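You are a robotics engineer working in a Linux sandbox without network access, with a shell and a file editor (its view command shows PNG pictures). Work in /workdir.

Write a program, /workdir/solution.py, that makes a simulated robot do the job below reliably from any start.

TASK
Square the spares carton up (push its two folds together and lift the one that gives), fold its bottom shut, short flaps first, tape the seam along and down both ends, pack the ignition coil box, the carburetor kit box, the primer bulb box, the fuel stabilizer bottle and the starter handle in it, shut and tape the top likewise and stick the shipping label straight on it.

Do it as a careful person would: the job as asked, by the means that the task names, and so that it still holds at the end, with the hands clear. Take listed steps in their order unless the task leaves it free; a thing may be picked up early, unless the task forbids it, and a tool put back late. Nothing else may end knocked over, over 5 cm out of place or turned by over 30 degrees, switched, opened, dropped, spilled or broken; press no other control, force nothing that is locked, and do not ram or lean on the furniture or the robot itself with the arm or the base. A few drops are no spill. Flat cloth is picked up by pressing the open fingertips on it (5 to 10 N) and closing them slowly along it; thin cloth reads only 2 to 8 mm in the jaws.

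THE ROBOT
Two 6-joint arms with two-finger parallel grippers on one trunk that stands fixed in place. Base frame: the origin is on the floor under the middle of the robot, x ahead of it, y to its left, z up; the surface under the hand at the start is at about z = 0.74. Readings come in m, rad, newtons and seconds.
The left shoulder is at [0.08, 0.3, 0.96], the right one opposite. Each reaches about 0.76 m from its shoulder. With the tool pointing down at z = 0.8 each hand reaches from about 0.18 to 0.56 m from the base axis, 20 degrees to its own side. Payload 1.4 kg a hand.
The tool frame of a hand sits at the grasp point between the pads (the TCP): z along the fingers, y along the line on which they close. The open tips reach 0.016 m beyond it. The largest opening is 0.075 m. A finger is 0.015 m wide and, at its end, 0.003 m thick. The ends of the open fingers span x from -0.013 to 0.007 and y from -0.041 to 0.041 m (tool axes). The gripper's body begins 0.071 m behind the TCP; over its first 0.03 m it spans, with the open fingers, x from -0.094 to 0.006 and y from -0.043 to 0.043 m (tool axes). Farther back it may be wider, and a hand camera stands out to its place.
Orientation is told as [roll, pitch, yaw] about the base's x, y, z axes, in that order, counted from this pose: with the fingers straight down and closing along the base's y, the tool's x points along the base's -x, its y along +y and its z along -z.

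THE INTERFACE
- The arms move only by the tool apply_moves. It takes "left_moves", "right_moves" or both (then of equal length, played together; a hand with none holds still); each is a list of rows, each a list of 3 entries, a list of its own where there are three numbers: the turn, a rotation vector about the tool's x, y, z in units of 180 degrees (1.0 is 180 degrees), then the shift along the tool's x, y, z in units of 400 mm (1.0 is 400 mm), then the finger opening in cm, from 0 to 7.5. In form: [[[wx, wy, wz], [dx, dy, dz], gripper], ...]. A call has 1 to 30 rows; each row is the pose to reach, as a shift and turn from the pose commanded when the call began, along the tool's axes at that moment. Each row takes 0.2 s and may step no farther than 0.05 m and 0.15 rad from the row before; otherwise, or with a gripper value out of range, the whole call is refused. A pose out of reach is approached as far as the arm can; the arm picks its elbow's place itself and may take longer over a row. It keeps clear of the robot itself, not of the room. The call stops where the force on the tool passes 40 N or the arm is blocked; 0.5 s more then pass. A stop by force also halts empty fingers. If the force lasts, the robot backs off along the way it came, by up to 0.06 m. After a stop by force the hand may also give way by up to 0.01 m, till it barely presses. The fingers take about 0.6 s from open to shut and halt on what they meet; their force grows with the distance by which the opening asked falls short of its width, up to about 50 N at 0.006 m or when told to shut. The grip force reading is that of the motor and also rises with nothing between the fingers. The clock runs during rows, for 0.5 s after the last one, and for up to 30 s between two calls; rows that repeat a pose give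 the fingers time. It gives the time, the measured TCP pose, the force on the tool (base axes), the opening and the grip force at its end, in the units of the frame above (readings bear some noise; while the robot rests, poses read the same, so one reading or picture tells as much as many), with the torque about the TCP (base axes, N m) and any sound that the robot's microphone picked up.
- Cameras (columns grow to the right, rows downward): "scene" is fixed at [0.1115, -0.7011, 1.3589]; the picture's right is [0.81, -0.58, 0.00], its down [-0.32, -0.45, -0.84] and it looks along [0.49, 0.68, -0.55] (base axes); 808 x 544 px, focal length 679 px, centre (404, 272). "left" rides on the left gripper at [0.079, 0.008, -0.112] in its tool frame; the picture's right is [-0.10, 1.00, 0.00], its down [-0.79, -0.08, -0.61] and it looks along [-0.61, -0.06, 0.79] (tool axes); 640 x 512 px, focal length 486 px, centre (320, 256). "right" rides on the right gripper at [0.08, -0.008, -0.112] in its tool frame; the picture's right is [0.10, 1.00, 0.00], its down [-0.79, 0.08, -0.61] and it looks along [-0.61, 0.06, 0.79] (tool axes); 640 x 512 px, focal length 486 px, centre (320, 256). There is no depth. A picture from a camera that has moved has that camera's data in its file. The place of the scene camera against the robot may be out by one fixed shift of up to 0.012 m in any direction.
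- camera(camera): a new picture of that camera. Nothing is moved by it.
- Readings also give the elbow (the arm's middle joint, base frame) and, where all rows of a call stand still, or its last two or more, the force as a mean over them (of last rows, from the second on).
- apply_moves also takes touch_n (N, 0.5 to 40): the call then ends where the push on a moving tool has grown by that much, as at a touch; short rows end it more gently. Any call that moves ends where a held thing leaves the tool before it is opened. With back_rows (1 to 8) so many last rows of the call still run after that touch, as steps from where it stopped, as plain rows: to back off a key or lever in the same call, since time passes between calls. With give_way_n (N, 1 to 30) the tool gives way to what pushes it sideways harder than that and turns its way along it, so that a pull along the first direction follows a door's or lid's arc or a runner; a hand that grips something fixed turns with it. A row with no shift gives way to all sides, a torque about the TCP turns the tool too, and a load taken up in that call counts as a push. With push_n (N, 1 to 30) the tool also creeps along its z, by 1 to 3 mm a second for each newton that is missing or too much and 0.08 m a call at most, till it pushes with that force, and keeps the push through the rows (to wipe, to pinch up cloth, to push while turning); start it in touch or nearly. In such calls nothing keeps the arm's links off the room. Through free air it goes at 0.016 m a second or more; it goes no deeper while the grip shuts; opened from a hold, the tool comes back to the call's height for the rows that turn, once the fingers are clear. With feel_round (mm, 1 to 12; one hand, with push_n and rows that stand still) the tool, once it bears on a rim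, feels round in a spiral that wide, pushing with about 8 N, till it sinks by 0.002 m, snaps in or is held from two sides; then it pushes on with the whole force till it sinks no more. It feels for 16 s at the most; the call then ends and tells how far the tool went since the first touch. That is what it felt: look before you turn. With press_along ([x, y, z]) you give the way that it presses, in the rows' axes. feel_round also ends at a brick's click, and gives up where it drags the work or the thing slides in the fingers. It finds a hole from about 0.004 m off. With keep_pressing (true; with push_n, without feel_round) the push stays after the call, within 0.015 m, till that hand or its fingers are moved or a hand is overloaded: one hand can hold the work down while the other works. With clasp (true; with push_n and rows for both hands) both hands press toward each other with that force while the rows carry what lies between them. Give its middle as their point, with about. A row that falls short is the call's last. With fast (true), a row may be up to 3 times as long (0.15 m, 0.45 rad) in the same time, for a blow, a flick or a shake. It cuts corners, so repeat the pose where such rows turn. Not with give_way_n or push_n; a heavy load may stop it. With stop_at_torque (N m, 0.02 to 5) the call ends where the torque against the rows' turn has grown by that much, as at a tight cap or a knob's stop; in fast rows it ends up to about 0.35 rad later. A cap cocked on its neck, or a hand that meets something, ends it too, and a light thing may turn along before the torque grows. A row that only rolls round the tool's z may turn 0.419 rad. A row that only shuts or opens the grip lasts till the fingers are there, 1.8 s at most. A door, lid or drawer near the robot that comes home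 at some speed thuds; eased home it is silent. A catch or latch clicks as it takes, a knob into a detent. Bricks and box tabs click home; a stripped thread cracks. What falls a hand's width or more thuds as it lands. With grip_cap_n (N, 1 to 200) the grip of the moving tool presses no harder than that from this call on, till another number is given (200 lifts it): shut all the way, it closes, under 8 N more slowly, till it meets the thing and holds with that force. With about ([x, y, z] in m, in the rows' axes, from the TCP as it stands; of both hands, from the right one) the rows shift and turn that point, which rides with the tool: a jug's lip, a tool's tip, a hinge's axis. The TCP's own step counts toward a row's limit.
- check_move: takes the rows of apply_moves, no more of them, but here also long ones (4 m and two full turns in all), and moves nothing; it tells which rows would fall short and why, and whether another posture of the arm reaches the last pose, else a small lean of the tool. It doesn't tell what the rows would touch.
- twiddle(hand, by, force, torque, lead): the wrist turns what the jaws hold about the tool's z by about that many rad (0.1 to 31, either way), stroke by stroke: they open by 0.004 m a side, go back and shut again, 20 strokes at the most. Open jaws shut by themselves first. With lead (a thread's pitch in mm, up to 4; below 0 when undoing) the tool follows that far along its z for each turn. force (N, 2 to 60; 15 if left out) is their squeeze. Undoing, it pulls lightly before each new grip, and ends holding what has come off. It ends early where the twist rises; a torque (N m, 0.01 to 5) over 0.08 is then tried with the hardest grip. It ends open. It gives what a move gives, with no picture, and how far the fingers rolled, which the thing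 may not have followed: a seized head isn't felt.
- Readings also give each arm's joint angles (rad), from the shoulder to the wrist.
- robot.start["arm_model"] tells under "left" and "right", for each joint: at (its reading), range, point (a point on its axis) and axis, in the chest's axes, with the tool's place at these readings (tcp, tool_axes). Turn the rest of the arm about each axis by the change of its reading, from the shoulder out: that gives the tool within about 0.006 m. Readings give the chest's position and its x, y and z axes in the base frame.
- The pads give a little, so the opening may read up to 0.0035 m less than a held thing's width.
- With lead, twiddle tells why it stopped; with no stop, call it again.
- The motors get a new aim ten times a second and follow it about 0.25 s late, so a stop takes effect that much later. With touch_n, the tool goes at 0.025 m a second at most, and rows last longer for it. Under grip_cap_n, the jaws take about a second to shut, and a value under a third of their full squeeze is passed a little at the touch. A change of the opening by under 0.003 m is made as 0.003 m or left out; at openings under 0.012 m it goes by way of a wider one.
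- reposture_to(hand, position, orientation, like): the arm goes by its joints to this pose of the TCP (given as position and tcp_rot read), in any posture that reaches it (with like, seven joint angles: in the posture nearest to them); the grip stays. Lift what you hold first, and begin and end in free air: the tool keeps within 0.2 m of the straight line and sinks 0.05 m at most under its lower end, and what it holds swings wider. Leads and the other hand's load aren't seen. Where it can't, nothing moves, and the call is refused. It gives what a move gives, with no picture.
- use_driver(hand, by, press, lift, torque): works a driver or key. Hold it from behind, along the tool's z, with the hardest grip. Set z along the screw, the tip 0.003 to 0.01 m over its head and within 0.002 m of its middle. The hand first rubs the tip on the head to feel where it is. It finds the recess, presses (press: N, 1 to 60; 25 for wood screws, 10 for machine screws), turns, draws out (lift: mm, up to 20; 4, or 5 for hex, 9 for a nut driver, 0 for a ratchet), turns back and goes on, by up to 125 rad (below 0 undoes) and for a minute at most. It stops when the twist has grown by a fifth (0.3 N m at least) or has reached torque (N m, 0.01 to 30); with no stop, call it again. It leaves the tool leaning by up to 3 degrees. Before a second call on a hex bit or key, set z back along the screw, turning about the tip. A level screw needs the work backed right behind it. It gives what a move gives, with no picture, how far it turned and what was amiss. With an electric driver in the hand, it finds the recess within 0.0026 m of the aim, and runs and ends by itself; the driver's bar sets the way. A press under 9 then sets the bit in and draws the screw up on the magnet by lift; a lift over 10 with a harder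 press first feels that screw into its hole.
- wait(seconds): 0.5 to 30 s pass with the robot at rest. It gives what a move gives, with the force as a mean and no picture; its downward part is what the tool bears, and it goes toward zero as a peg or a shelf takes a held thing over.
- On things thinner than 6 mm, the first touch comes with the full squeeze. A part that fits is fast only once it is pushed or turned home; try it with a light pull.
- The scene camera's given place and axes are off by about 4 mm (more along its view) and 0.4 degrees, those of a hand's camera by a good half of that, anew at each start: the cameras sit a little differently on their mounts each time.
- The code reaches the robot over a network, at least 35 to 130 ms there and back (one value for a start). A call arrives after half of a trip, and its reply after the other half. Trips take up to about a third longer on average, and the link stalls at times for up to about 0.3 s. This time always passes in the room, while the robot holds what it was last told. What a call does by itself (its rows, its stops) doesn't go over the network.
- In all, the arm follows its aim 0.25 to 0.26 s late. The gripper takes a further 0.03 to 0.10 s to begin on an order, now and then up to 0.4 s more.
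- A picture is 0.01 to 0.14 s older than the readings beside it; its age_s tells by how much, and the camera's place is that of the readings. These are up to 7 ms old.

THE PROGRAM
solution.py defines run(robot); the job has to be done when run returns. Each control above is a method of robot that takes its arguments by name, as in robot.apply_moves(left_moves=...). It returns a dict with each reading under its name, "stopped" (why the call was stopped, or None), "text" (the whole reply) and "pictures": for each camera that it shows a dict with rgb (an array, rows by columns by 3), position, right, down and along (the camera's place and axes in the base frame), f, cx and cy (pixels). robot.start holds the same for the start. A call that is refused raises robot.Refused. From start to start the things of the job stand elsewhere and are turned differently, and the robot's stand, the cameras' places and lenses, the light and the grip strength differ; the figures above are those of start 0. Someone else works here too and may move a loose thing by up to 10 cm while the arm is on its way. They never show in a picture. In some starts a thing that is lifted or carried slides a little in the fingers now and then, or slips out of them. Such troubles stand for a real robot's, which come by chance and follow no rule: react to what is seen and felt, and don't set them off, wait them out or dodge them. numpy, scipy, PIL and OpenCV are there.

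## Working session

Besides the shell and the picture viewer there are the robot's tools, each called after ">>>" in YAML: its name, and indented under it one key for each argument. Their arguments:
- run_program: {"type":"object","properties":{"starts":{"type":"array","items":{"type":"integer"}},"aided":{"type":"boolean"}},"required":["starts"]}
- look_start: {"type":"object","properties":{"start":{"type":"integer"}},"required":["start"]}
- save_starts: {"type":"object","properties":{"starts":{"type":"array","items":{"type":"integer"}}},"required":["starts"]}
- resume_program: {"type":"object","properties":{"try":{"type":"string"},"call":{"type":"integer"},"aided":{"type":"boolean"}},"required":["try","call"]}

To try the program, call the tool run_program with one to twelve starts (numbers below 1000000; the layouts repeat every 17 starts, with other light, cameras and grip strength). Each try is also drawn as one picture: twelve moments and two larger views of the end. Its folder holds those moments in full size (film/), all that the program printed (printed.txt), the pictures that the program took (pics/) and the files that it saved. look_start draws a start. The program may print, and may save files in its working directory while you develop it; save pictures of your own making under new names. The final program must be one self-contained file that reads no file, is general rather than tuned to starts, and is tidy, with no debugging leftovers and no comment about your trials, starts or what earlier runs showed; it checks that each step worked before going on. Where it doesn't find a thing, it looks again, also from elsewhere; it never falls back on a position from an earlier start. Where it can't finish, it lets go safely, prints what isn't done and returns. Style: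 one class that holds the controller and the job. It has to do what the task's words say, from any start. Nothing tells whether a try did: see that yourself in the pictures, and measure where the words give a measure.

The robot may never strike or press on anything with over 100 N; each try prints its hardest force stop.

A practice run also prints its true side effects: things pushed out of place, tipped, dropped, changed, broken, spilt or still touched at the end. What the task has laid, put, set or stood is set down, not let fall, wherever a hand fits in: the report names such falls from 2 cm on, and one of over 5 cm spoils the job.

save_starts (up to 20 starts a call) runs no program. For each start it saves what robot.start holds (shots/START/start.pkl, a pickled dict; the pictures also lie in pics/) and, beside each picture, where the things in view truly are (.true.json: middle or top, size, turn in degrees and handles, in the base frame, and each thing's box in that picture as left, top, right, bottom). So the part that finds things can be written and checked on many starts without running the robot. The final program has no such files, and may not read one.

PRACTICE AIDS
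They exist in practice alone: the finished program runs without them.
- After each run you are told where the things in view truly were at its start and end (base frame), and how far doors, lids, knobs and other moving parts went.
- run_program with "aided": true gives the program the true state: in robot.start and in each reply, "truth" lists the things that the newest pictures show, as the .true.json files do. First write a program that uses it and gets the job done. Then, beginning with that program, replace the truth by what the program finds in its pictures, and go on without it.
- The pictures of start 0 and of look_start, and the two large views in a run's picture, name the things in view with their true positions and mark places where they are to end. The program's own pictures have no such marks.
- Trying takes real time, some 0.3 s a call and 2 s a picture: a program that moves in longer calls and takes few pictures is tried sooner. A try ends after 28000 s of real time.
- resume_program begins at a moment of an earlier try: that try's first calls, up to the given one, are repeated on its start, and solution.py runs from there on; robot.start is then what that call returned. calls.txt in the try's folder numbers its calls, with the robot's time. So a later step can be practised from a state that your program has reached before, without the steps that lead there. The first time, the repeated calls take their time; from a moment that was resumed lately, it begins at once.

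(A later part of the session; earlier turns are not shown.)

```bash
cd /workdir && cat src/f_square.py src/g_job.py
```

```text
    # ------------------------------------------------------------ squaring the carton up

    @staticmethod
    def fold_pose(carton, h, skew, gap=0.0, rise=0.0, push=ZERO):
        """The pose in which a hand's shut tips bear with their leading corner on its fold of the lying carton."""
        along = level(heading(carton.axes[:, 0]))
        tip = walls(carton)[0][0] * vec(1, 1, 0) + (TABLE + rise) * UP
        tip = tip - SIDE[h] * (LENGTH / 2 + 0.003 + gap) * along
        if h == "right":
            tip = tip + WIDTH * (along * cos(skew) + UP * sin(skew)) + 0.0015 * UP
        lean = 66 if h == "right" else np.interp(skew, [45, 95], [60, 50])
        R = frame(SIDE[h] * along * cos(lean) - UP * sin(lean), np.cross(along, UP))
        return tip - R @ TIP, R, 0, push

    @staticmethod
    def top_pose(carton, skew, gap=0.0, force=0.0):
        """The pose in which the left hand's shut tips press on the upper wall of the lying carton."""
        along = level(heading(carton.axes[:, 0]))
        R = frame(along * cos(70) - UP * sin(70), np.cross(along, UP))
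        return touching(walls(opened(carton, skew))[0][2] + (CARD / 2 + gap) * UP, UP, R), R, 0, -force * UP

    def square_worth(self, carton):
        boxes, worths = self.obstacles("carton", *SPARES)[1:], []
        for h in HANDS:
            poses = [self.fold_pose(carton, h, *stage) for stage in ((0, 0.015), (0, 0.035, 0.05), (45,), (103,), (103, 0.03, 0.03))]
            p, R, _, _ = zip(*poses + [self.top_pose(carton, *stage) for stage in ((90, 0.03), (145,))] * (h == "left"))
            worths += [self.ease(h, np.array(p), np.array(R), 0, boxes).min(), 20 * (self.on_table(p[0]) - 0.02)]
        return min(worths)

    def square(self, rise, force):
        """Pushes the right fold toward the left hand, lifts it, and bends the walls past square so that they stay."""
        carton, off = self.carton, {h: np.zeros(3) for h in HANDS}
        along = level(heading(carton.axes[:, 0]))
        across, skew = np.cross(UP, along), carton.skew if carton.skew > 8 else 2

        def at(h, *args, **options):
            p, *rest = self.fold_pose(carton, h, *args, **options)
            return p + off[h], *rest

        def miss(h, skew):
            p, R = at(h, skew)[:2]
            return self.point(h) - p - R @ TIP

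        def lift(skews, speed):
            """Takes the right fold along its arc, and tells whether it has come along."""
            ways = {"left": [], "right": []}
            for skew in skews:
                wall = along * cos(skew) + UP * sin(skew)
                push = np.interp(skew, [2, 12], [0, 2]) * np.cross(wall, across) - wall * np.interp(skew, [20, 70, 100], [force, 10, 14])
                ways["left"].append(at("left", skew, push=-along * (push @ along) - 4 * UP))
                ways["right"].append(at("right", skew, push=push))
            self.move(ways, speed=speed)
            spot = WIDTH * wall + miss("right", skew) - along * (miss("left", 0) @ along)
            off["right"] -= 0.3 * across * (spot @ across)
            print("   lift %d: r %.4f skew %.0f" % (skew, norm(spot), np.degrees(np.arctan2(spot[2], spot @ along))), self.felt("right").round(1), (1e3 * miss("left", 0)).round(1))  #D
            return abs(np.hypot(spot @ along, spot[2]) - WIDTH) < 0.011

        self.reach({h: [at(h, skew, 0.015, 0.03)] for h in HANDS})
        self.maybe = [opened(carton, angle) for angle in (2, 22, 45, 87)]
        self.move({h: [at(h, skew, 0.012, 0.004)] for h in HANDS}, speed=0.06)
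        self.move({h: [at(h, skew, 0.012, -0.005 * (h == "right"), -4 * UP * (h == "left" or skew < 8))] for h in HANDS}, speed=0.03, hold=2)
        if skew < 8:
            off["right"][2] = miss("right", 0)[2] + rise - WIDTH * sin(skew)
        self.move({"right": [at("right", skew, 0.008)]}, speed=0.03, hold=1)
        self.settle("right", within=0.001)
        self.move({"left": [(None, None, None, 3 * along - 4 * UP)], "right": [at("right", skew, -0.025)]}, speed=0.02, hold=1)
        self.rep()  #D
        for h in HANDS:
            off[h] += along * (miss(h, skew) @ along)
        steps = [([skew], 0.02)] + [(np.arange(max(a, skew), b + 1, 5), speed) for a, b, speed in (
            (5, 10, 0.015), (15, 25, 0.03), (30, 45, 0.05), (50, 70, 0.06), (75, 100, 0.05)) if b > skew]
        if abs((off["right"] - off["left"]) @ along) < 0.016 and all(lift(*step) for step in steps):
            off["right"][2] = 0.002
            self.move({"right": [at("right", 103, push=-14 * UP)]}, speed=0.05, hold=1)
            self.trace("handover")  #D
            self.move({"left": [at("left", 100, 0.02, 0.018), at("left", 100, 0.045, 0.05)]})
            self.carton = opened(shifted(carton, off["right"] * vec(1, 1, 0)), 103.0)
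            self.bend_over()
        else:
            self.move({h: [(None, None, None, ZERO), (self.aim(h)[0] - 0.03 * SIDE[h] * along + 0.02 * UP,)] for h in HANDS}, speed=0.05)

    def bend_over(self):
        """The left hand takes the leaning walls over from the right one, and presses them on till they stay square."""
        carton = self.carton
        self.travel("left", *self.top_pose(carton, 103, 0.025)[:3])
        self.move({"left": [self.top_pose(carton, 103), self.top_pose(carton, 105, 0, 10)]}, speed=0.05)
        self.trace("alone")  #D
        forces = np.interp(range(110, 146, 5), [110, 130], [13, 6])
        self.move({"left": [self.top_pose(carton, skew, 0, force) for skew, force in zip(range(110, 146, 5), forces)],
                   "right": [(*self.pose("right"), 0, ZERO), self.fold_pose(carton, "right", 103, 0.015, 0.02)]}, speed=0.05)
        self.trace("over")  #D
        self.wait(2)
        self.move({"left": [self.top_pose(carton, skew, 0, 2) for skew in range(140, 94, -5)] + [self.top_pose(carton, 90, 0.03)]}, speed=0.05)
        self.carton = opened(carton, 87.0)

    def square_up(self):
        for rise, force in ((0.0065, 18), (0.0045, 19), (0.0075, 20), (0.002, 20)) * 2:
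            if self.carton.skew > 75:
                return
            self.arrange()
            self.square(rise, force)
            self.see_carton()
        raise RuntimeError("the carton doesn't open")

    # ------------------------------------------------------------ the carton

    def plan_carry(self, start, goal):
        """How both hands clasp the carton by two walls and take it to the goal: their ways and the plan's worth.

        A carton that is tipped is clasped close to its weight's middle, so that it turns with the fingertips and doesn't swing."""
        spin = rotvec_of(goal.axes @ start.axes.T)
        count = 2 + int(np.degrees(norm(spin)) / 8)
        cartons = [standing(start, origin=start.origin + (goal.origin - start.origin) * f, axes=turn(spin * f) @ start.axes)
                   for f in np.linspace(0, 1, count)]
        cartons = [start] + [altered(c, origin=c.origin + 0.014 * UP) for c in cartons] + [goal]
        around, lean, flip, roll = np.array(list(product(range(0, 360, 6), (52, 58, 64, 70), (0, 180), (0, 18, -18)))).T
        turns, boxes = about(X, around) @ about(Y, -lean) @ about(Y, -90) @ about(UP, 90 + flip + roll), self.obstacles("carton")
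        costs = abs(lean - 62) / 60 + abs(roll) / 50
        pivot = (0.005 * goal.axes[2] + 0.011 * UP * len(start.taped)) * (start.axes[2] @ goal.axes[2] < 0.5)

        def poses(normal, carton, gap, rows=slice(None)):
            R = carton.axes @ frame(UP, normal) @ turns[rows]
            spot = pivot + normal * (np.abs(normal) @ vec(LENGTH, WIDTH, 0) / 2 + CARD + gap)
            return touching(carton.origin + carton.axes @ spot, carton.axes @ normal, R), R

        def stages_of(option, h):
            some = [(start, 0.025), (goal, 0.025)] + [(c, 0) for c in [start, goal] + cartons[1:-1:3] + cartons[-2:-1]]
            return [(*poses(option[h], c, gap), boxes, panels(c)) for c, gap in some], costs + 0.3 * abs(option[h][1])

        normals = [n for n in (X, -X, Y, -Y) if max(abs(c.axes[2] @ n) for c in (start, goal)) < 0.3
                   and (start.axes + goal.axes)[1] @ n > 0.3]
        found, worth = self.share([{h: SIDE[h] * normal for h in HANDS} for normal in normals], stages_of)
        if found is None:
            return SimpleNamespace(worth=worth, goal=goal)
        normal, picks = found[0]["left"], found[1]
        steps = [(start, 0.025, 0), (start, 0, 0)] + [(c, 0, 8 if normal[0] else 5.5) for c in cartons] + [(goal, 0, 0), (goal, 0.025, 0)]
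        ways = {h: [(*poses(normal * SIDE[h], c, gap, k), 0, -squeeze * SIDE[h] * c.axes @ normal) for c, gap, squeeze in steps]
                for h, k in picks.items()}
        return SimpleNamespace(worth=worth, goal=goal, ways=ways)

    def carry(self, plan):
        """Carries the carton and looks how it stands. One that is tipped may also have stayed as it was, or have rolled on."""
        print("   carry", plan.goal.origin[:2], round(heading(plan.goal.axes[:, 0])), plan.goal.axes[:, 2].round(), round(plan.worth, 2))  #D
        self.reach(plan.ways)
        self.maybe = [plan.goal]
        for rows, speed, hold in ((slice(1, 3), 0.05, 1), (slice(3, -3), 0.1, 0), (slice(-3, None), 0.05, 0)):
            self.move({h: way[rows] for h, way in plan.ways.items()}, speed=speed, hold=hold)
        spin = rotvec_of(plan.goal.axes @ self.carton.axes.T)
        rolled = [standing(plan.goal, origin=plan.goal.origin + run * unit(np.cross(spin, UP)), axes=turn(spin) @ plan.goal.axes)
                  for run in (0, 0.06, 0.11) if norm(spin[:2]) > 1]
        self.carton, self.maybe = plan.goal, [*rolled, self.carton]
        self.see_carton()

    @staticmethod
    def good_enough(plans, worth=0.35):
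        """The first plan that is at ease, else the best."""
        seen = []
        for plan in plans:
            seen.append(plan)
            if plan.worth > worth:
                break
        return max(seen, key=lambda plan: plan.worth, default=None)

    def stand(self, end, place):
        """Stands the carton at a work place with this end up: tips it as often as it takes, and turns it.

        Where it hasn't followed a turn, the next turn is wider."""
        def at(origin, bearing, tip=0):
            return standing(carton, origin=origin, axes=about(UP, wrap(bearing - now, 180)) @ carton.axes @ about(X, tip))

        lag = 0
        for _ in range(8):
            carton, bearing = self.carton, heading(place.axes[:, 0])
            rise, now = (2 * end - 1) * carton.axes[2, 2], heading(carton.axes[:, 0])
            if rise > 0.9 and abs(wrap(bearing - now, 180)) < 8 and norm((carton.origin - place.origin)[:2]) < 0.02:
                return
            tips = [tip for tip in (90, -90) if (2 * end - 1) * (carton.axes @ about(X, tip))[2, 2] > rise + 0.5]
            if tips:
                spots = [self.across.origin + vec(x, y, 0) for y, x in product((0, 0.035, -0.035), (0, -0.025, 0.025))]
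                tips.sort(key=lambda tip: (at(spots[0], 90, tip).axes @ at(spots[0], 90).axes.T)[2, 0])
                tipped = self.good_enough(altered(self.plan_carry(at(spot, 90), at(spot, 90, tip)), spot=spot)
                                          for spot, tip in product(spots, tips))
                there = abs(wrap(now - 90, 180)) < 5 and norm((carton.origin - tipped.spot)[:2]) < 0.012
                goals = [tipped.goal] + [at(tipped.spot, 90)] * (not there)
            else:
                goals = [at(place.origin, bearing + lag)] + [at(place.origin, now + wrap(bearing - now, 180) / 2)] * bool(
                    abs(wrap(bearing - now, 180)) > 20)
            plan = self.good_enough(self.plan_carry(carton, goal) for goal in goals)
            if plan.worth == -np.inf:
                raise RuntimeError("the carton can't be clasped")
            self.carry(plan)
            lag = np.clip(wrap(heading(plan.goal.axes[:, 0]) - heading(self.carton.axes[:, 0]), 180), -15, 15) * (abs(
                wrap(heading(self.carton.axes[:, 0]) - now, 180)) < 8)
        raise RuntimeError("the carton didn't come to stand as it should")

    # ------------------------------------------------------------ the flaps

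    def plan_flap(self, h, carton, end, wall, stages, radius, side, aside, fence):
        """How a hand bears on a flap, from outside (side 1) or from inside (-1).

        A stage gives the flap's angle (None: at rest), the tips' gap from it and their distance from the hinge."""
        turns, follow = np.concatenate([self.turns] * 2), np.repeat([0.0, 0.3], len(self.turns))
        rest, boxes = carton.flaps[end, wall], self.obstacles("carton") + fence
        head_on = np.abs(turns[:, :, 2] @ walls(carton)[2][wall])

        def poses(rows, angle, gap=0.0, out=radius):
            angle = rest if angle is None else angle
            inner = max(angle, 0) if side > 0 else angle
            hinge, edge, face = flap_frame(carton, end, wall, inner)
            R = turn(np.outer(follow[rows], np.radians(inner) * np.cross(face, edge))) @ turns[rows]
            point = hinge + FLAP * flap_frame(carton, end, wall, angle)[1] - (FLAP - out) * edge
            return touching(point + side * (CARD / 2 + gap) * face + aside * walls(carton)[1][wall % 2], side * face, R), R, side * face

        def at(angle, gap=0.0, out=radius, force=0.0):
            p, R, face = poses(slice(k, k + 1), angle, gap, out)
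            return p[0], R[0], 0, -face * force

        k, worth = self.best(h, [(*poses(slice(None), *stage)[:2], boxes,
                                  panels(bent(carton, end, [wall], rest if stage[0] is None else stage[0]))) for stage in stages],
                             0.2 * (1 + side * turns[:, :, 2] @ flap_frame(carton, end, wall, side * 60)[2])
                             + 8 * np.maximum(head_on - 0.45, 0) * (rest < 25))
        return SimpleNamespace(hand=h, end=end, wall=wall, side=side, radius=radius, at=at, worth=worth, fresh=abs(rest) < 15, angle=rest,
                               force=CREASE[wall % 2] / radius)

    def plan_flaps(self, end, flaps, stages, radii, side=1, asides=(0,)):
        """Each hand's work on the flap of its side. The arms keep to their sides of the carton's middle."""
        middle, along, inward, _ = walls(self.carton)
        near, far = sorted(flaps, key=lambda i: -middle[i][1])
        fence = [(self.carton.origin, frame(UP, inward[near]), vec(0.001, 0.4 if flaps == SHORT else 0.15, 0.6))]
        works = [max((self.plan_flap(h, self.carton, end, wall, stages, radius, side, aside, fence) for aside in asides),
                     key=lambda work: work.worth) for h, wall, radius in zip(HANDS, (near, far), radii)]
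        print("   plans", [round(float(work.worth), 2) for work in works])  #D
        if min(work.worth for work in works) == -np.inf:
            raise RuntimeError("the flaps are out of reach")
        return works

    def sweep(self, works, goal):
        """Pushes flaps on step by step, each time with the force that the last step took; tells whether they got there."""
        for step in range(16):
            ways, gains = {}, []
            for work in works:
                angles = work.angle + work.side * np.arange(-20, 50, 1.5)
                misses = np.array([p + R @ TIP for p, R, *_ in map(work.at, angles)]) - self.point(work.hand)
                now, miss = angles[np.argmin(norm(misses))], misses[np.argmin(norm(misses))]
                felt = self.felt(work.hand) @ work.at(now, force=1)[3]
                slid = miss @ unit(work.at(now, out=FLAP)[0] - work.at(now)[0])
                print("   sweep", work.hand, round(now), "off %.3f" % norm(miss), "f %.1f" % felt, self.felt(work.hand).round(1), "slid %.3f" % slid)  #D
                left, young = work.side * (goal - now), work.fresh and work.side * now < 40
                if work.fresh and (step == 3 and felt < 0.35 * work.force or norm(miss) > 0.016):
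                    return False
                if left > 3:
                    force = np.clip(felt + 0.2 * work.force * young, 0.5 * work.force, 1.5 * work.force)
                    lead, out = min(14 if young else 22, left + 3), work.radius + np.clip(slid, -0.008, 0.008) * work.fresh
                    ways[work.hand] = [work.at(now + work.side * lead * f / 3, 0, out, force) for f in (1, 2, 3)]
                    gains.append(work.side * (now - work.angle))
                work.angle = now
            if not ways or step > 1 and max(gains) < 2.5:
                break
            self.move(ways, speed=0.07, strict=False)
        return all(work.side * (goal - work.angle) < 12 for work in works)

    def let_spring(self, works, seconds):
        """Holds the flaps till their creases have set, lets them spring back and looks which of them have been bent."""
        self.trace("bent")  #D
        self.wait(seconds)
        self.move({work.hand: [work.at(work.angle * f) for f in np.linspace(0.95, 0.5, 5)] + [work.at(0.45 * work.angle, 0.015)]
                   for work in works}, speed=0.06)
        states = [self.carton]
        for work in works:
            states = [bent(state, work.end, [work.wall], 0.58 * work.angle) for state in states] + states
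        self.carton, *self.maybe = states
        self.see_carton()

    def splay(self, end, flaps, angle):
        """Bends two opposite flaps out."""
        stages = [(None, 0.012), (None, 0.012, FLAP + 0.02), (-18,), (angle / 2,), (angle,)]
        works = self.plan_flaps(end, flaps, stages, (0.056, 0.056), -1, (0, 0.02, -0.02))
        self.reach({work.hand: [work.at(*stages[1])] for work in works})
        self.move({work.hand: [work.at(*stages[0]), work.at(None)] for work in works}, speed=0.06)
        self.settle(*HANDS, within=0.003)
        self.sweep(works, angle)
        self.let_spring(works, 4)

    def fold(self, end, flaps):
        """Bends two opposite flaps in at once, so that each hand takes up the other's push; tells whether both came.

        Where one has been bent already, its hand pins the carton down by it while the other is bent."""
        radii = (0.058, 0.055) if flaps == LONG else (0.055, 0.055)
        works = self.plan_flaps(end, flaps, [(90,), (45,), (0,), (None, 0.004), (None, 0.02)], radii)
        self.reach({work.hand: [work.at(None, 0.02)] for work in works})
        self.move({work.hand: [work.at(None)] for work in works}, speed=0.05)
        self.settle(*HANDS, within=0.003)
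        behind, ahead = sorted(works, key=lambda work: work.angle)
        if ahead.angle > max(behind.angle, 0) + 25:
            self.sweep([ahead], 90)
            self.nudge(ahead.hand, push=5 * walls(self.carton)[2][ahead.wall] - 15 * UP)
            done = self.sweep([behind], 90)
        else:
            done = self.sweep(works, 90)
        self.let_spring(works, 4 if flaps == LONG and done else 0.5)
        return done and self.carton.flaps[end, flaps].min() > 25

    def crease(self, end):
        """Bends both short flaps on into the carton, so far that they spring back only till they lie level."""
        angle = 152 if end == BOTTOM else 145
        works = self.plan_flaps(end, SHORT, [(angle,), (90,), (None,), (None, 0.02)], (0.05, 0.05), asides=(0, 0.02, -0.02))
        self.reach({work.hand: [work.at(None, 0.02)] for work in works})
        self.move({work.hand: [work.at(None)] for work in works}, speed=0.06)
        done = self.sweep(works, 90) and self.sweep(works, angle)
        self.let_spring(works, 10)
        return done

    def shut_short(self, end):
        """Folds the short flaps in; where they stay up, the long ones are bent out of their way."""
        self.stand(end, self.across)
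        if self.carton.flaps[end, SHORT].min() < 30 and not self.fold(end, SHORT):
            if self.carton.flaps[end, SHORT].max() < 25:
                self.stand(end, self.slanted)
                self.splay(end, LONG, -35)
            raise RuntimeError("the short flaps didn't go down")
        if not self.crease(end):
            raise RuntimeError("the short flaps didn't go down far enough")

    def shut_long(self, end):
        self.stand(end, self.slanted)
        if not self.fold(end, LONG):
            if self.failures and self.carton.flaps[end, LONG].max() < 15:
                self.shut_short(end)
            raise RuntimeError("the long flaps didn't go down")
```

```bash
cd /workdir && cat src/f_arrange.py
```

```text
    # ------------------------------------------------------------ handling things

    def take(self, h, name, grasp):
        """Grips a thing from above and lifts it."""
        ware, expected = WARES[name], jaw_width(name, grasp)
        self.approach(h, name, (grasp[0] + 0.065 * self.things[name].axes[2], grasp[1]), min(7.5, 100 * expected + 2.5))
        p, R = gripping(self.things[name], grasp)
        self.move({h: [(p + 0.024 * UP, R)]}, speed=0.08)
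        self.settle(h, within=0.002)
        self.move({h: [(p,)]}, speed=0.04, hold=1)
        self.settle(h, within=0.002, rounds=1)
        self.nudge(h, grip=0, hold=5, strict=False, grip_cap_n=ware.squeeze)
        print("   grip", name[:7], self.reading[h + "_width"], self.reading[h + "_grasp_force"])  #D
        thing, width = self.things[name], self.reading[h + "_width"]
        if not -0.006 < width - expected < 0.004:
            self.move({h: [(p, R), (p, R, min(7.5, 100 * width + 2.5))]}, speed=0.04, hold=3, strict=False)
            self.astray, self.doubts[name] = (name, h), self.doubts[name] + 1
            if name in SPARES and min(abs(width - ware.size[1:])) < 0.003:
                self.things[name] = lying(name, thing.origin, about(UP, heading(thing.axes[:, 0])) @ about(X, 90 * (thing.axes[2, 2] > 0.5)))
            raise RuntimeError(f"the {name} wasn't gripped as it should be")
        self.homes.setdefault(name, self.things.pop(name))
        self.doubts[name] = 0
        self.hold(h, name, grasp)
        self.nudge(h, 0.01 * UP, speed=0.03)
        self.nudge(h, 0.05 * UP, speed=0.08)
        self.see_held(h)

    def put(self, h, goal, rise=0.06):
        """Sets what a hand holds down from above."""
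        hand, name = self.hand[h], self.hand[h].load
        self.travel(h, *gripping(altered(goal, origin=goal.origin + rise * UP), hand.grasp))
        self.see_held(h)
        if rise > 0.06:
            self.check_carton()
        p, R = gripping(goal, hand.grasp)
        for height, speed in ((rise, 0.08), (0.02, 0.08)):
            self.move({h: [(p + height * UP, R)]}, speed=speed)
            self.settle(h, within=0.002)
        self.move({h: [(p + 0.004 * UP,)]}, speed=0.04)
        hand.weight = 0.0
        self.move({h: [(p, R, None, -0.5 * UP)]}, speed=0.03, hold=1)
        self.rep(h)  #D
        along = level(heading(R[:, 0]))
        self.nudge(h, along * ((p + R @ hand.contact - self.point(h)) @ along), speed=0.03, hold=1)
        self.rep(h)  #D
        opening, out = 100 * jaw_width(name, hand.grasp) + 0.9, 0.03 * unit(UP - R[:, 1] * R[2, 1] * (abs(R[2, 1]) > 0.5))
        self.hold(h)
        del self.homes[name]
        self.things[name] = lying(name, goal.origin, about(UP, heading(goal.axes[:, 0])), lowest(moved(SHAPES[name], goal.origin, goal.axes)))
        self.nudge(h, grip=opening, push=ZERO, hold=3)
        self.move({h: [(p + out,)]}, speed=0.05)
        self.move({h: [(p + out + (rise - 0.03) * UP,)]})

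    def plan_move(self, name, thing, goal, rise=0.06, leans=(0,)):
        """Which hand takes a spare to the goal, with which grasp, and how it lands there; None if neither can."""
        spare, plans = SPARES[name], []
        way, end, tilt, ahead, lean, pitch = np.array(list(product(
            (0, 180), (0, 180), (-40, -30, -20, -15, -10, -5, 0, 10, 20, 30, 40), np.unique(np.linspace(*spare.stretch, 5)),
            leans, (0, 7, -7) if len(leans) > 1 else (0,)))).T
        G = about(UP, way) @ about(Y, -tilt) @ about(X, 180)
        g = np.outer(ahead, X) + max(0.005, spare.size[2] - 0.019) * UP - G @ TIP
        A = goal.axes @ about(X, lean) @ about(Y, pitch) @ about(UP, end)
        o = goal.origin + np.outer(np.abs(A[:, 2, :2]) @ spare.size[:2] / 2, UP)
        boxes, table = self.obstacles(name)[1:], FURNITURE[:1]
        flaps = [(centre, axes, half + 0.015) for centre, axes, half in panels(self.carton)[8:] if rise > 0.06]
        take, put = (thing.origin + g @ thing.axes.T, thing.axes @ G), (o + np.einsum("nij,nj->ni", A, g), A @ G)
        costs = 8 * abs(ahead - np.mean(spare.stretch)) + abs(lean) / 100 + abs(tilt) / 300 + abs(pitch) / 50
        for h in HANDS:
            slack = 0.01 * level(heading(thing.origin - COLUMN * vec(1, SIDE[h], 1)))
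            stages = [(put[0] + height * UP, put[1], boxes, table) for height in (0, rise / 3, rise)]
            stages += [(take[0] + shift, take[1], boxes + flaps, table) for shift in (ZERO, 0.065 * UP + slack)]
            k, worth = self.best(h, stages, costs, 100 * spare.width + 0.5)
            if k is not None:
                plans.append(SimpleNamespace(hand=h, grasp=(g[k], G[k]), goal=make_thing(o[k], A[k]), rise=rise, worth=worth))
                print("   move plan", name[:7], h, way[k], end[k], tilt[k], ahead[k], lean[k], pitch[k], round(worth, 2))  #D
        return max(plans, key=lambda plan: plan.worth, default=None)

    def transfer(self, name, plan):
        self.park(OTHER[plan.hand])
        self.take(plan.hand, name, plan.grasp)
        self.put(plan.hand, plan.goal, plan.rise)

    # ------------------------------------------------------------ making room

    def on_table(self, points):
        """How far inside the table's edge points lie."""
        centre, axes, half = self.table
        return (half[:2] - np.abs((points[..., :2] - centre[:2]) @ axes[:2, :2])).min(-1)

    def fixtures(self):
        """The things on the table that mustn't be pushed."""
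        return self.obstacles("carton", *SPARES)[len(FURNITURE):]

    def choose_places(self):
        """Where the carton is to stand: across the robot for most work, and slanted for the long flaps and the tape."""
        def worth(place, usual):
            room = min(box_distance(place.origin, self.fixtures()).min() - 0.175, self.on_table(place.origin) - 0.09, 0)
            return 3 * room - norm(place.origin[:2] - usual)

        def taping_worth(place):
            p, R = zip(*gun_poses(GUN_GRASP, place), *gun_poses(GUN_GRASP, altered(place, origin=place.origin - FLAP * UP)))
            ease = self.ease("right", np.array(p), np.array(R), 2.2, self.obstacles("carton", "tape gun", *SPARES)).min()
            return worth(place, (0.42, -0.02)) + 0.08 * min(ease, 0.6) - abs(heading(place.axes[:, 0]) - 150) / 1000

        places = [standing(make_carton(vec(x, y, 0), about(UP, 90)))
                  for x, y in product(np.arange(0.37, 0.46, 0.01), np.arange(-0.06, 0.09, 0.02))]
        self.across = max(places, key=lambda place: worth(place, (0.39, 0)))
        self.hold("right", "tape gun", GUN_GRASP)
        self.slanted = max((shifted(place, (0, 0, twist)) for place, twist in product(places, (48, 54, 60))), key=taping_worth)
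        self.hold("right")
        print("   places", self.across.origin, self.slanted.origin, heading(self.slanted.axes[:, 0]))  #D

    def work_zone(self):
        """Where no spare should lie: round the places of the carton, and behind them."""
        return [(self.across.origin + 0.2 * X, np.eye(3), vec(0.2, 0.15, 1))] + [
            box for place in (self.across, self.slanted) for box in disc(place.origin, 0.19, 1)]

    def plan_drag(self, name, thing, half, changes, costs):
        """The best way to slide a thing of this half size by one of the changes (x, y, turn), as the changes along it."""
        grid = np.array(list(product(*[np.linspace(-size, size, int(size / 0.015) + 2) for size in half[:2]], [0])))
        grid, shares = grid @ about(UP, heading(thing.axes[:, 0])).T, np.linspace(0, 1, 13)[:, None]
        detours = np.r_[[ZERO], np.random.default_rng(0).normal(0, vec(0.05, 0.05, 15 * changes[:, 2].any()), (40, 3))]
        loose = self.obstacles(name, "tape gun", "label feeder", "leaflet")[len(FURNITURE):]
        found, least = None, np.inf
        for k in np.argsort(costs):
            if costs[k] < least:
                paths = shares * changes[k] + (1 - np.abs(2 * shares - 1)) * detours[:, None]
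                middles = (thing.origin + paths) * vec(1, 1, 0) + (TABLE + 0.008) * UP
                points = middles[:, :, None] + (grid @ about(UP, -paths[..., 2].ravel())).reshape(*paths.shape[:2], -1, 3)
                hard = box_distance(points, self.fixtures()).min((2, 3))
                totals = (costs[k] + norm(detours / vec(0.3, 0.3, 150)) + 0.4 * (box_distance(points, loose).min((1, 2)) < 0.008).sum(1)
                          + 200 * np.maximum(np.minimum(hard[0, 0] - 0.002 + 0.05 * shares.T, 0.02) - hard, 0).max(1)
                          + 100 * np.maximum(0.05 - self.on_table(middles)[:, 4:].min(1), 0))
                if totals.min() < least:
                    found, least = paths[totals.argmin()], totals.min()
        print("   drag plan", name[:7], found[6], found[-1], round(least, 2))  #D
        return found

    def plan_press(self, name, thing, path, options, above=0.05):
        """The tool poses in which the hands press on a thing along its path, or None. An option is {hand: spot from its middle}.

        The fingers hold worst when their narrow, straight side faces down."""
        boxes, turns = self.obstacles(name), self.turns[self.turns[:, 2, 2] < -0.4]
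        body = panels(thing) if name == "carton" else moved(SHAPES[name], thing.origin, thing.axes)
        top = vec(*thing.origin[:2], TABLE + 2.5 * CARD) if name == "carton" else crown(name, thing)

        def poses(spot, change, R, rise=0.0):
            return touching(top + vec(*change[:2], rise) + about(UP, change[2]) @ spot, UP, R), R

        def stages_of(option, h):
            stages = []
            for change, rise in [(path[0], above), (path[-1], above)] + [(change, 0) for change in path[::3]]:
                spin = about(UP, change[2])
                stages.append((*poses(option[h], change, turns, rise), boxes, moved(body, top - spin @ top + vec(*change[:2], 0), spin)))
            return stages, 1 + turns[:, 2, 2] + 2 * np.maximum(-turns[:, 2, 0] - 0.3, 0)

        found, worth = self.share(options, stages_of)
        print("   press", name[:7], found and {h: turns[k][:, 2].round(1) for h, k in found[1].items()}, round(worth, 2))  #D
        return found and {h: [poses(found[0][h], change, turns[k]) for change in path] for h, k in found[1].items()}

    def drag(self, ways, rise, force):
        """Slides a thing over the table by pressing the fingertips on it; tells whether they have stayed on it."""
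        self.move({h: [(way[0][0] + 0.01 * UP, way[0][1])] for h, way in ways.items()}, speed=0.06)
        self.settle(*ways, within=0.002)
        self.move({h: [way[0], (None, None, None, -force * UP)] for h, way in ways.items()}, speed=0.04, hold=2, strict=False)
        self.rep(*ways)  #D
        self.move({h: [(*b, None, force * (0.3 * unit(b[0] - a[0]) - UP)) for a, b in zip(way, way[1:])] for h, way in ways.items()},
                  speed=0.05, hold=1, strict=False)
        self.rep(*ways)  #D
        stayed = all(self.pose(h)[0][2] > way[-1][0][2] - 0.014 for h, way in ways.items())
        self.move({h: [(*self.pose(h), None, ZERO), (self.pose(h)[0] + rise * UP,)] for h in ways}, speed=0.06)
        return stayed

    def drag_spare(self, name, path):
        old = self.things[name]
        options = [{h: -0.22 * SPARES[name].size[2] * unit(path[1])} for h in HANDS]
        ways = self.plan_press(name, old, path, options) or self.plan_press(name, old, path[:7], options)
        if not ways:
            raise RuntimeError(f"the {name} is out of reach")
        (h, way), = ways.items()
        self.park(OTHER[h])
        if self.doubts.pop(name, 0) > 1:
            self.travel(h, way[0][0] + 0.05 * UP, way[0][1], 0)
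        else:
            self.approach(h, name, ((way[0][0] + 0.05 * UP - old.origin) @ old.axes, old.axes.T @ way[0][1]), 0)
        stayed = self.drag({h: [(p + self.things[name].origin - old.origin, R) for p, R in way]}, 0.05, 5)
        self.things[name] = shifted(old, path[len(way) - 1 if stayed else 2])
        self.see(name, h)

    def plan_toppling(self, name):
        """How a spare that stands on a narrow side is gripped by its faces and set down leaning, so that it tips over; or None."""
        thing, boxes, plans = self.things[name], self.obstacles(name)[1:], []
        top, middle = max(((c[2] + np.abs(R[2]) @ half, c) for c, R, half in moved(SHAPES[name], thing.origin, thing.axes)), key=lambda pair: pair[0])
        edge = np.cross(thing.axes[:, 2], UP)
        way, tilt = np.array(list(product((0, 180), range(-40, 41, 10)))).T
        R = frame(UP, edge) @ about(UP, way) @ about(Y, -tilt) @ about(X, 180)
        g, G = (vec(*middle[:2], top - 0.017) - R @ TIP - thing.origin) @ thing.axes, thing.axes.T @ R
        for h, spot, lean, twist in product(HANDS, (middle, self.free_spots(name, middle, self.work_zone())[0][0]), (55, -55), (0, 45, -45)):
            goal = lying(name, spot, about(UP, twist) @ about(edge, lean) @ thing.axes)
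            stages = [(at.origin + g @ at.axes.T + rise * UP, at.axes @ G, boxes, FURNITURE[:1]) for at in (thing, goal) for rise in (0, 0.065)]
            k, worth = self.best(h, stages, abs(tilt) / 100 + 10 * max(0.08 - box_distance(spot, boxes).min(), 0), 100 * SPARES[name].size[2] + 2)
            if k is not None:
                plans.append(SimpleNamespace(hand=h, grasp=(g[k], G[k]), goal=goal, rise=0.06, worth=worth))
        return self.good_enough(plans)

    def free_spots(self, name, near, zone):
        """Handy places for a spare outside the zone, the best first: the place, its bearing from the arm and its cost."""
        side, reach, bearing = np.array(list(product((1, -1), np.arange(0.26, 0.57, 0.05), range(-60, 125, 7)))).T
        spots = np.c_[COLUMN[0] + reach * cos(bearing), side * (COLUMN[1] + reach * sin(bearing)), np.full(len(side), TABLE)]
        room = np.minimum(box_distance(spots, self.obstacles(name)[1:]).min(1), self.on_table(spots) + 0.015)
        costs = (norm(spots - near) + 10 * np.maximum(0.09 - room, 0) + 3 * np.maximum(abs(reach - 0.37) - 0.06, 0)
                 + 0.3 * (side < 0) + (norm(spots - near) < 0.03) + 9 * (room < 0.06))
        inside = box_distance(spots, zone).min(1) < 0.055
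        costs = costs + inside * (1 + 2 * norm(spots - spots[np.argmin(costs + 9 * inside)]))
        free = [k for k in np.argsort(costs) if room[k] > 0.06]
        if not free:
            raise RuntimeError(f"there is no room for the {name}")
        return spots[free], (side * bearing)[free], costs[free]

    def bring(self, name, zone, packing=False):
        """Lays a spare flat, or moves it to a handy place outside the zone: carries it where it can be gripped, else drags it.

        One that can't be made out may lean on something; pressed on and dragged, it comes to lie flat."""
        def carries():
            for (spot, bearing), twist in product(zip(spots[:8], bearings), (0, 45, -45, 90)):
                goal = make_thing(spot, about(UP, bearing + twist))
                plan = self.plan_move(name, thing, goal)
                if plan:
                    onward = self.plan_stowing(name, goal) if packing else plan
                    yield altered(plan, worth=min(plan.worth, max(onward.worth + 0.5 if onward else 0, 0.01)))

        thing, plain = self.things[name], self.doubts[name] < 2
        flat = thing.axes[2, 2] > 0.5
        if not flat and not plain:
            thing = self.things[name] = lying(name, crown(name, thing), np.eye(3))
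        spots, bearings, costs = self.free_spots(name, thing.origin, zone)
        if plain and not flat and (plan := self.plan_toppling(name)):
            self.transfer(name, plan)
            self.see(name, plan.hand)
        elif plain and flat and self.plan_move(name, thing, thing) and (plan := self.good_enough(carries(), 0.8)) and plan.worth > 0:
            self.transfer(name, plan)
        else:
            shifts = (spots - thing.origin) * vec(1, 1, 0)
            costs = 3 * costs + 60 * np.maximum(norm(shifts) - 0.25, 0)
            self.drag_spare(name, self.plan_drag(name, thing, SPARES[name].size / 2, shifts, costs))

    def plan_sliding(self, carton, patience, above):
        """The path on which the flat carton goes to where both hands get at its folds, and where the hands may press on it."""
        goals = np.array([(*carton.origin[:2], heading(carton.axes[:, 0])),
                          *product(np.arange(0.33, 0.46, 0.03), np.arange(-0.06, 0.13, 0.03), range(-125, -54, 10))])
        changes, costs = wrap(goals - goals[0]), np.abs(wrap(goals - vec(0.38, 0, -85))) @ vec(10, 6, 0.02)
        worths = [self.square_worth(shifted(carton, change)) for change in changes]
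        path = self.plan_drag("carton", carton, FLAT, changes, costs - (norm(changes) == 0) / patience + np.interp(worths, (-3, 0, 0.6), (30, 2, 0)))
        options = [{h: 0.09 * SIDE[h] * level(90 + twist - path[-1][2] / 2) for h in HANDS} for twist in (0, 25, -25)]
        if not path.any() or self.plan_press("carton", carton, path, options, above):
            return path, options
        return self.plan_drag("carton", carton, FLAT, changes[1:] * vec(1, 1, 0), costs[1:]), [{h: ZERO} for h in HANDS]

    def clear(self, zone):
        """Takes all spares out of a zone."""
        for _ in range(12):
            inside = [name for name in SPARES if box_distance(
                self.things[name].origin + SPARES[name].balls[:, :3] @ self.things[name].axes.T, zone).min() < SPARES[name].size[2] / 2]
            print("   astray", inside)  #D
            if not inside:
                return
            self.bring(min(inside, key=lambda name: norm(self.things[name].origin - COLUMN)), zone)
        raise RuntimeError("the work place couldn't be cleared")

    def arrange(self):
        """Clears the work place of spares, and slides the flat carton there."""
        for slides in range(5):
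            flat, rise = opened(self.carton, 2.0), 0.04 + WIDTH * sin(self.carton.skew)
            path, options = self.plan_sliding(flat, 1 / (1 + slides), rise)
            zone = [(c.origin, about(UP, heading(c.axes[:, 0])), FLAT + 0.01) for c in (shifted(flat, change) for change in path)]
            origin, axes, _ = zone[-1]
            self.clear(zone[2:] * bool(path.any()) + [(origin - 0.025 * axes[:, 0], axes, FLAT + vec(0.03, 0.01, 0)),
                                                      (origin - FLAT[0] * axes[:, 0], axes, vec(0.1, 0.07, 1))] + self.work_zone())
            if not path.any():
                return
            ways = self.plan_press("carton", flat, path, options, rise)
            if ways:
                self.reach({h: [(way[0][0] + rise * UP, way[0][1], 0)] for h, way in ways.items()})
                self.drag(ways, rise, 7)
                self.carton, self.maybe = shifted(self.carton, path[-1]), [shifted(flat, path[-1]), self.carton]
                self.see_carton()
        raise RuntimeError("the flat carton couldn't be slid to the work place")
```

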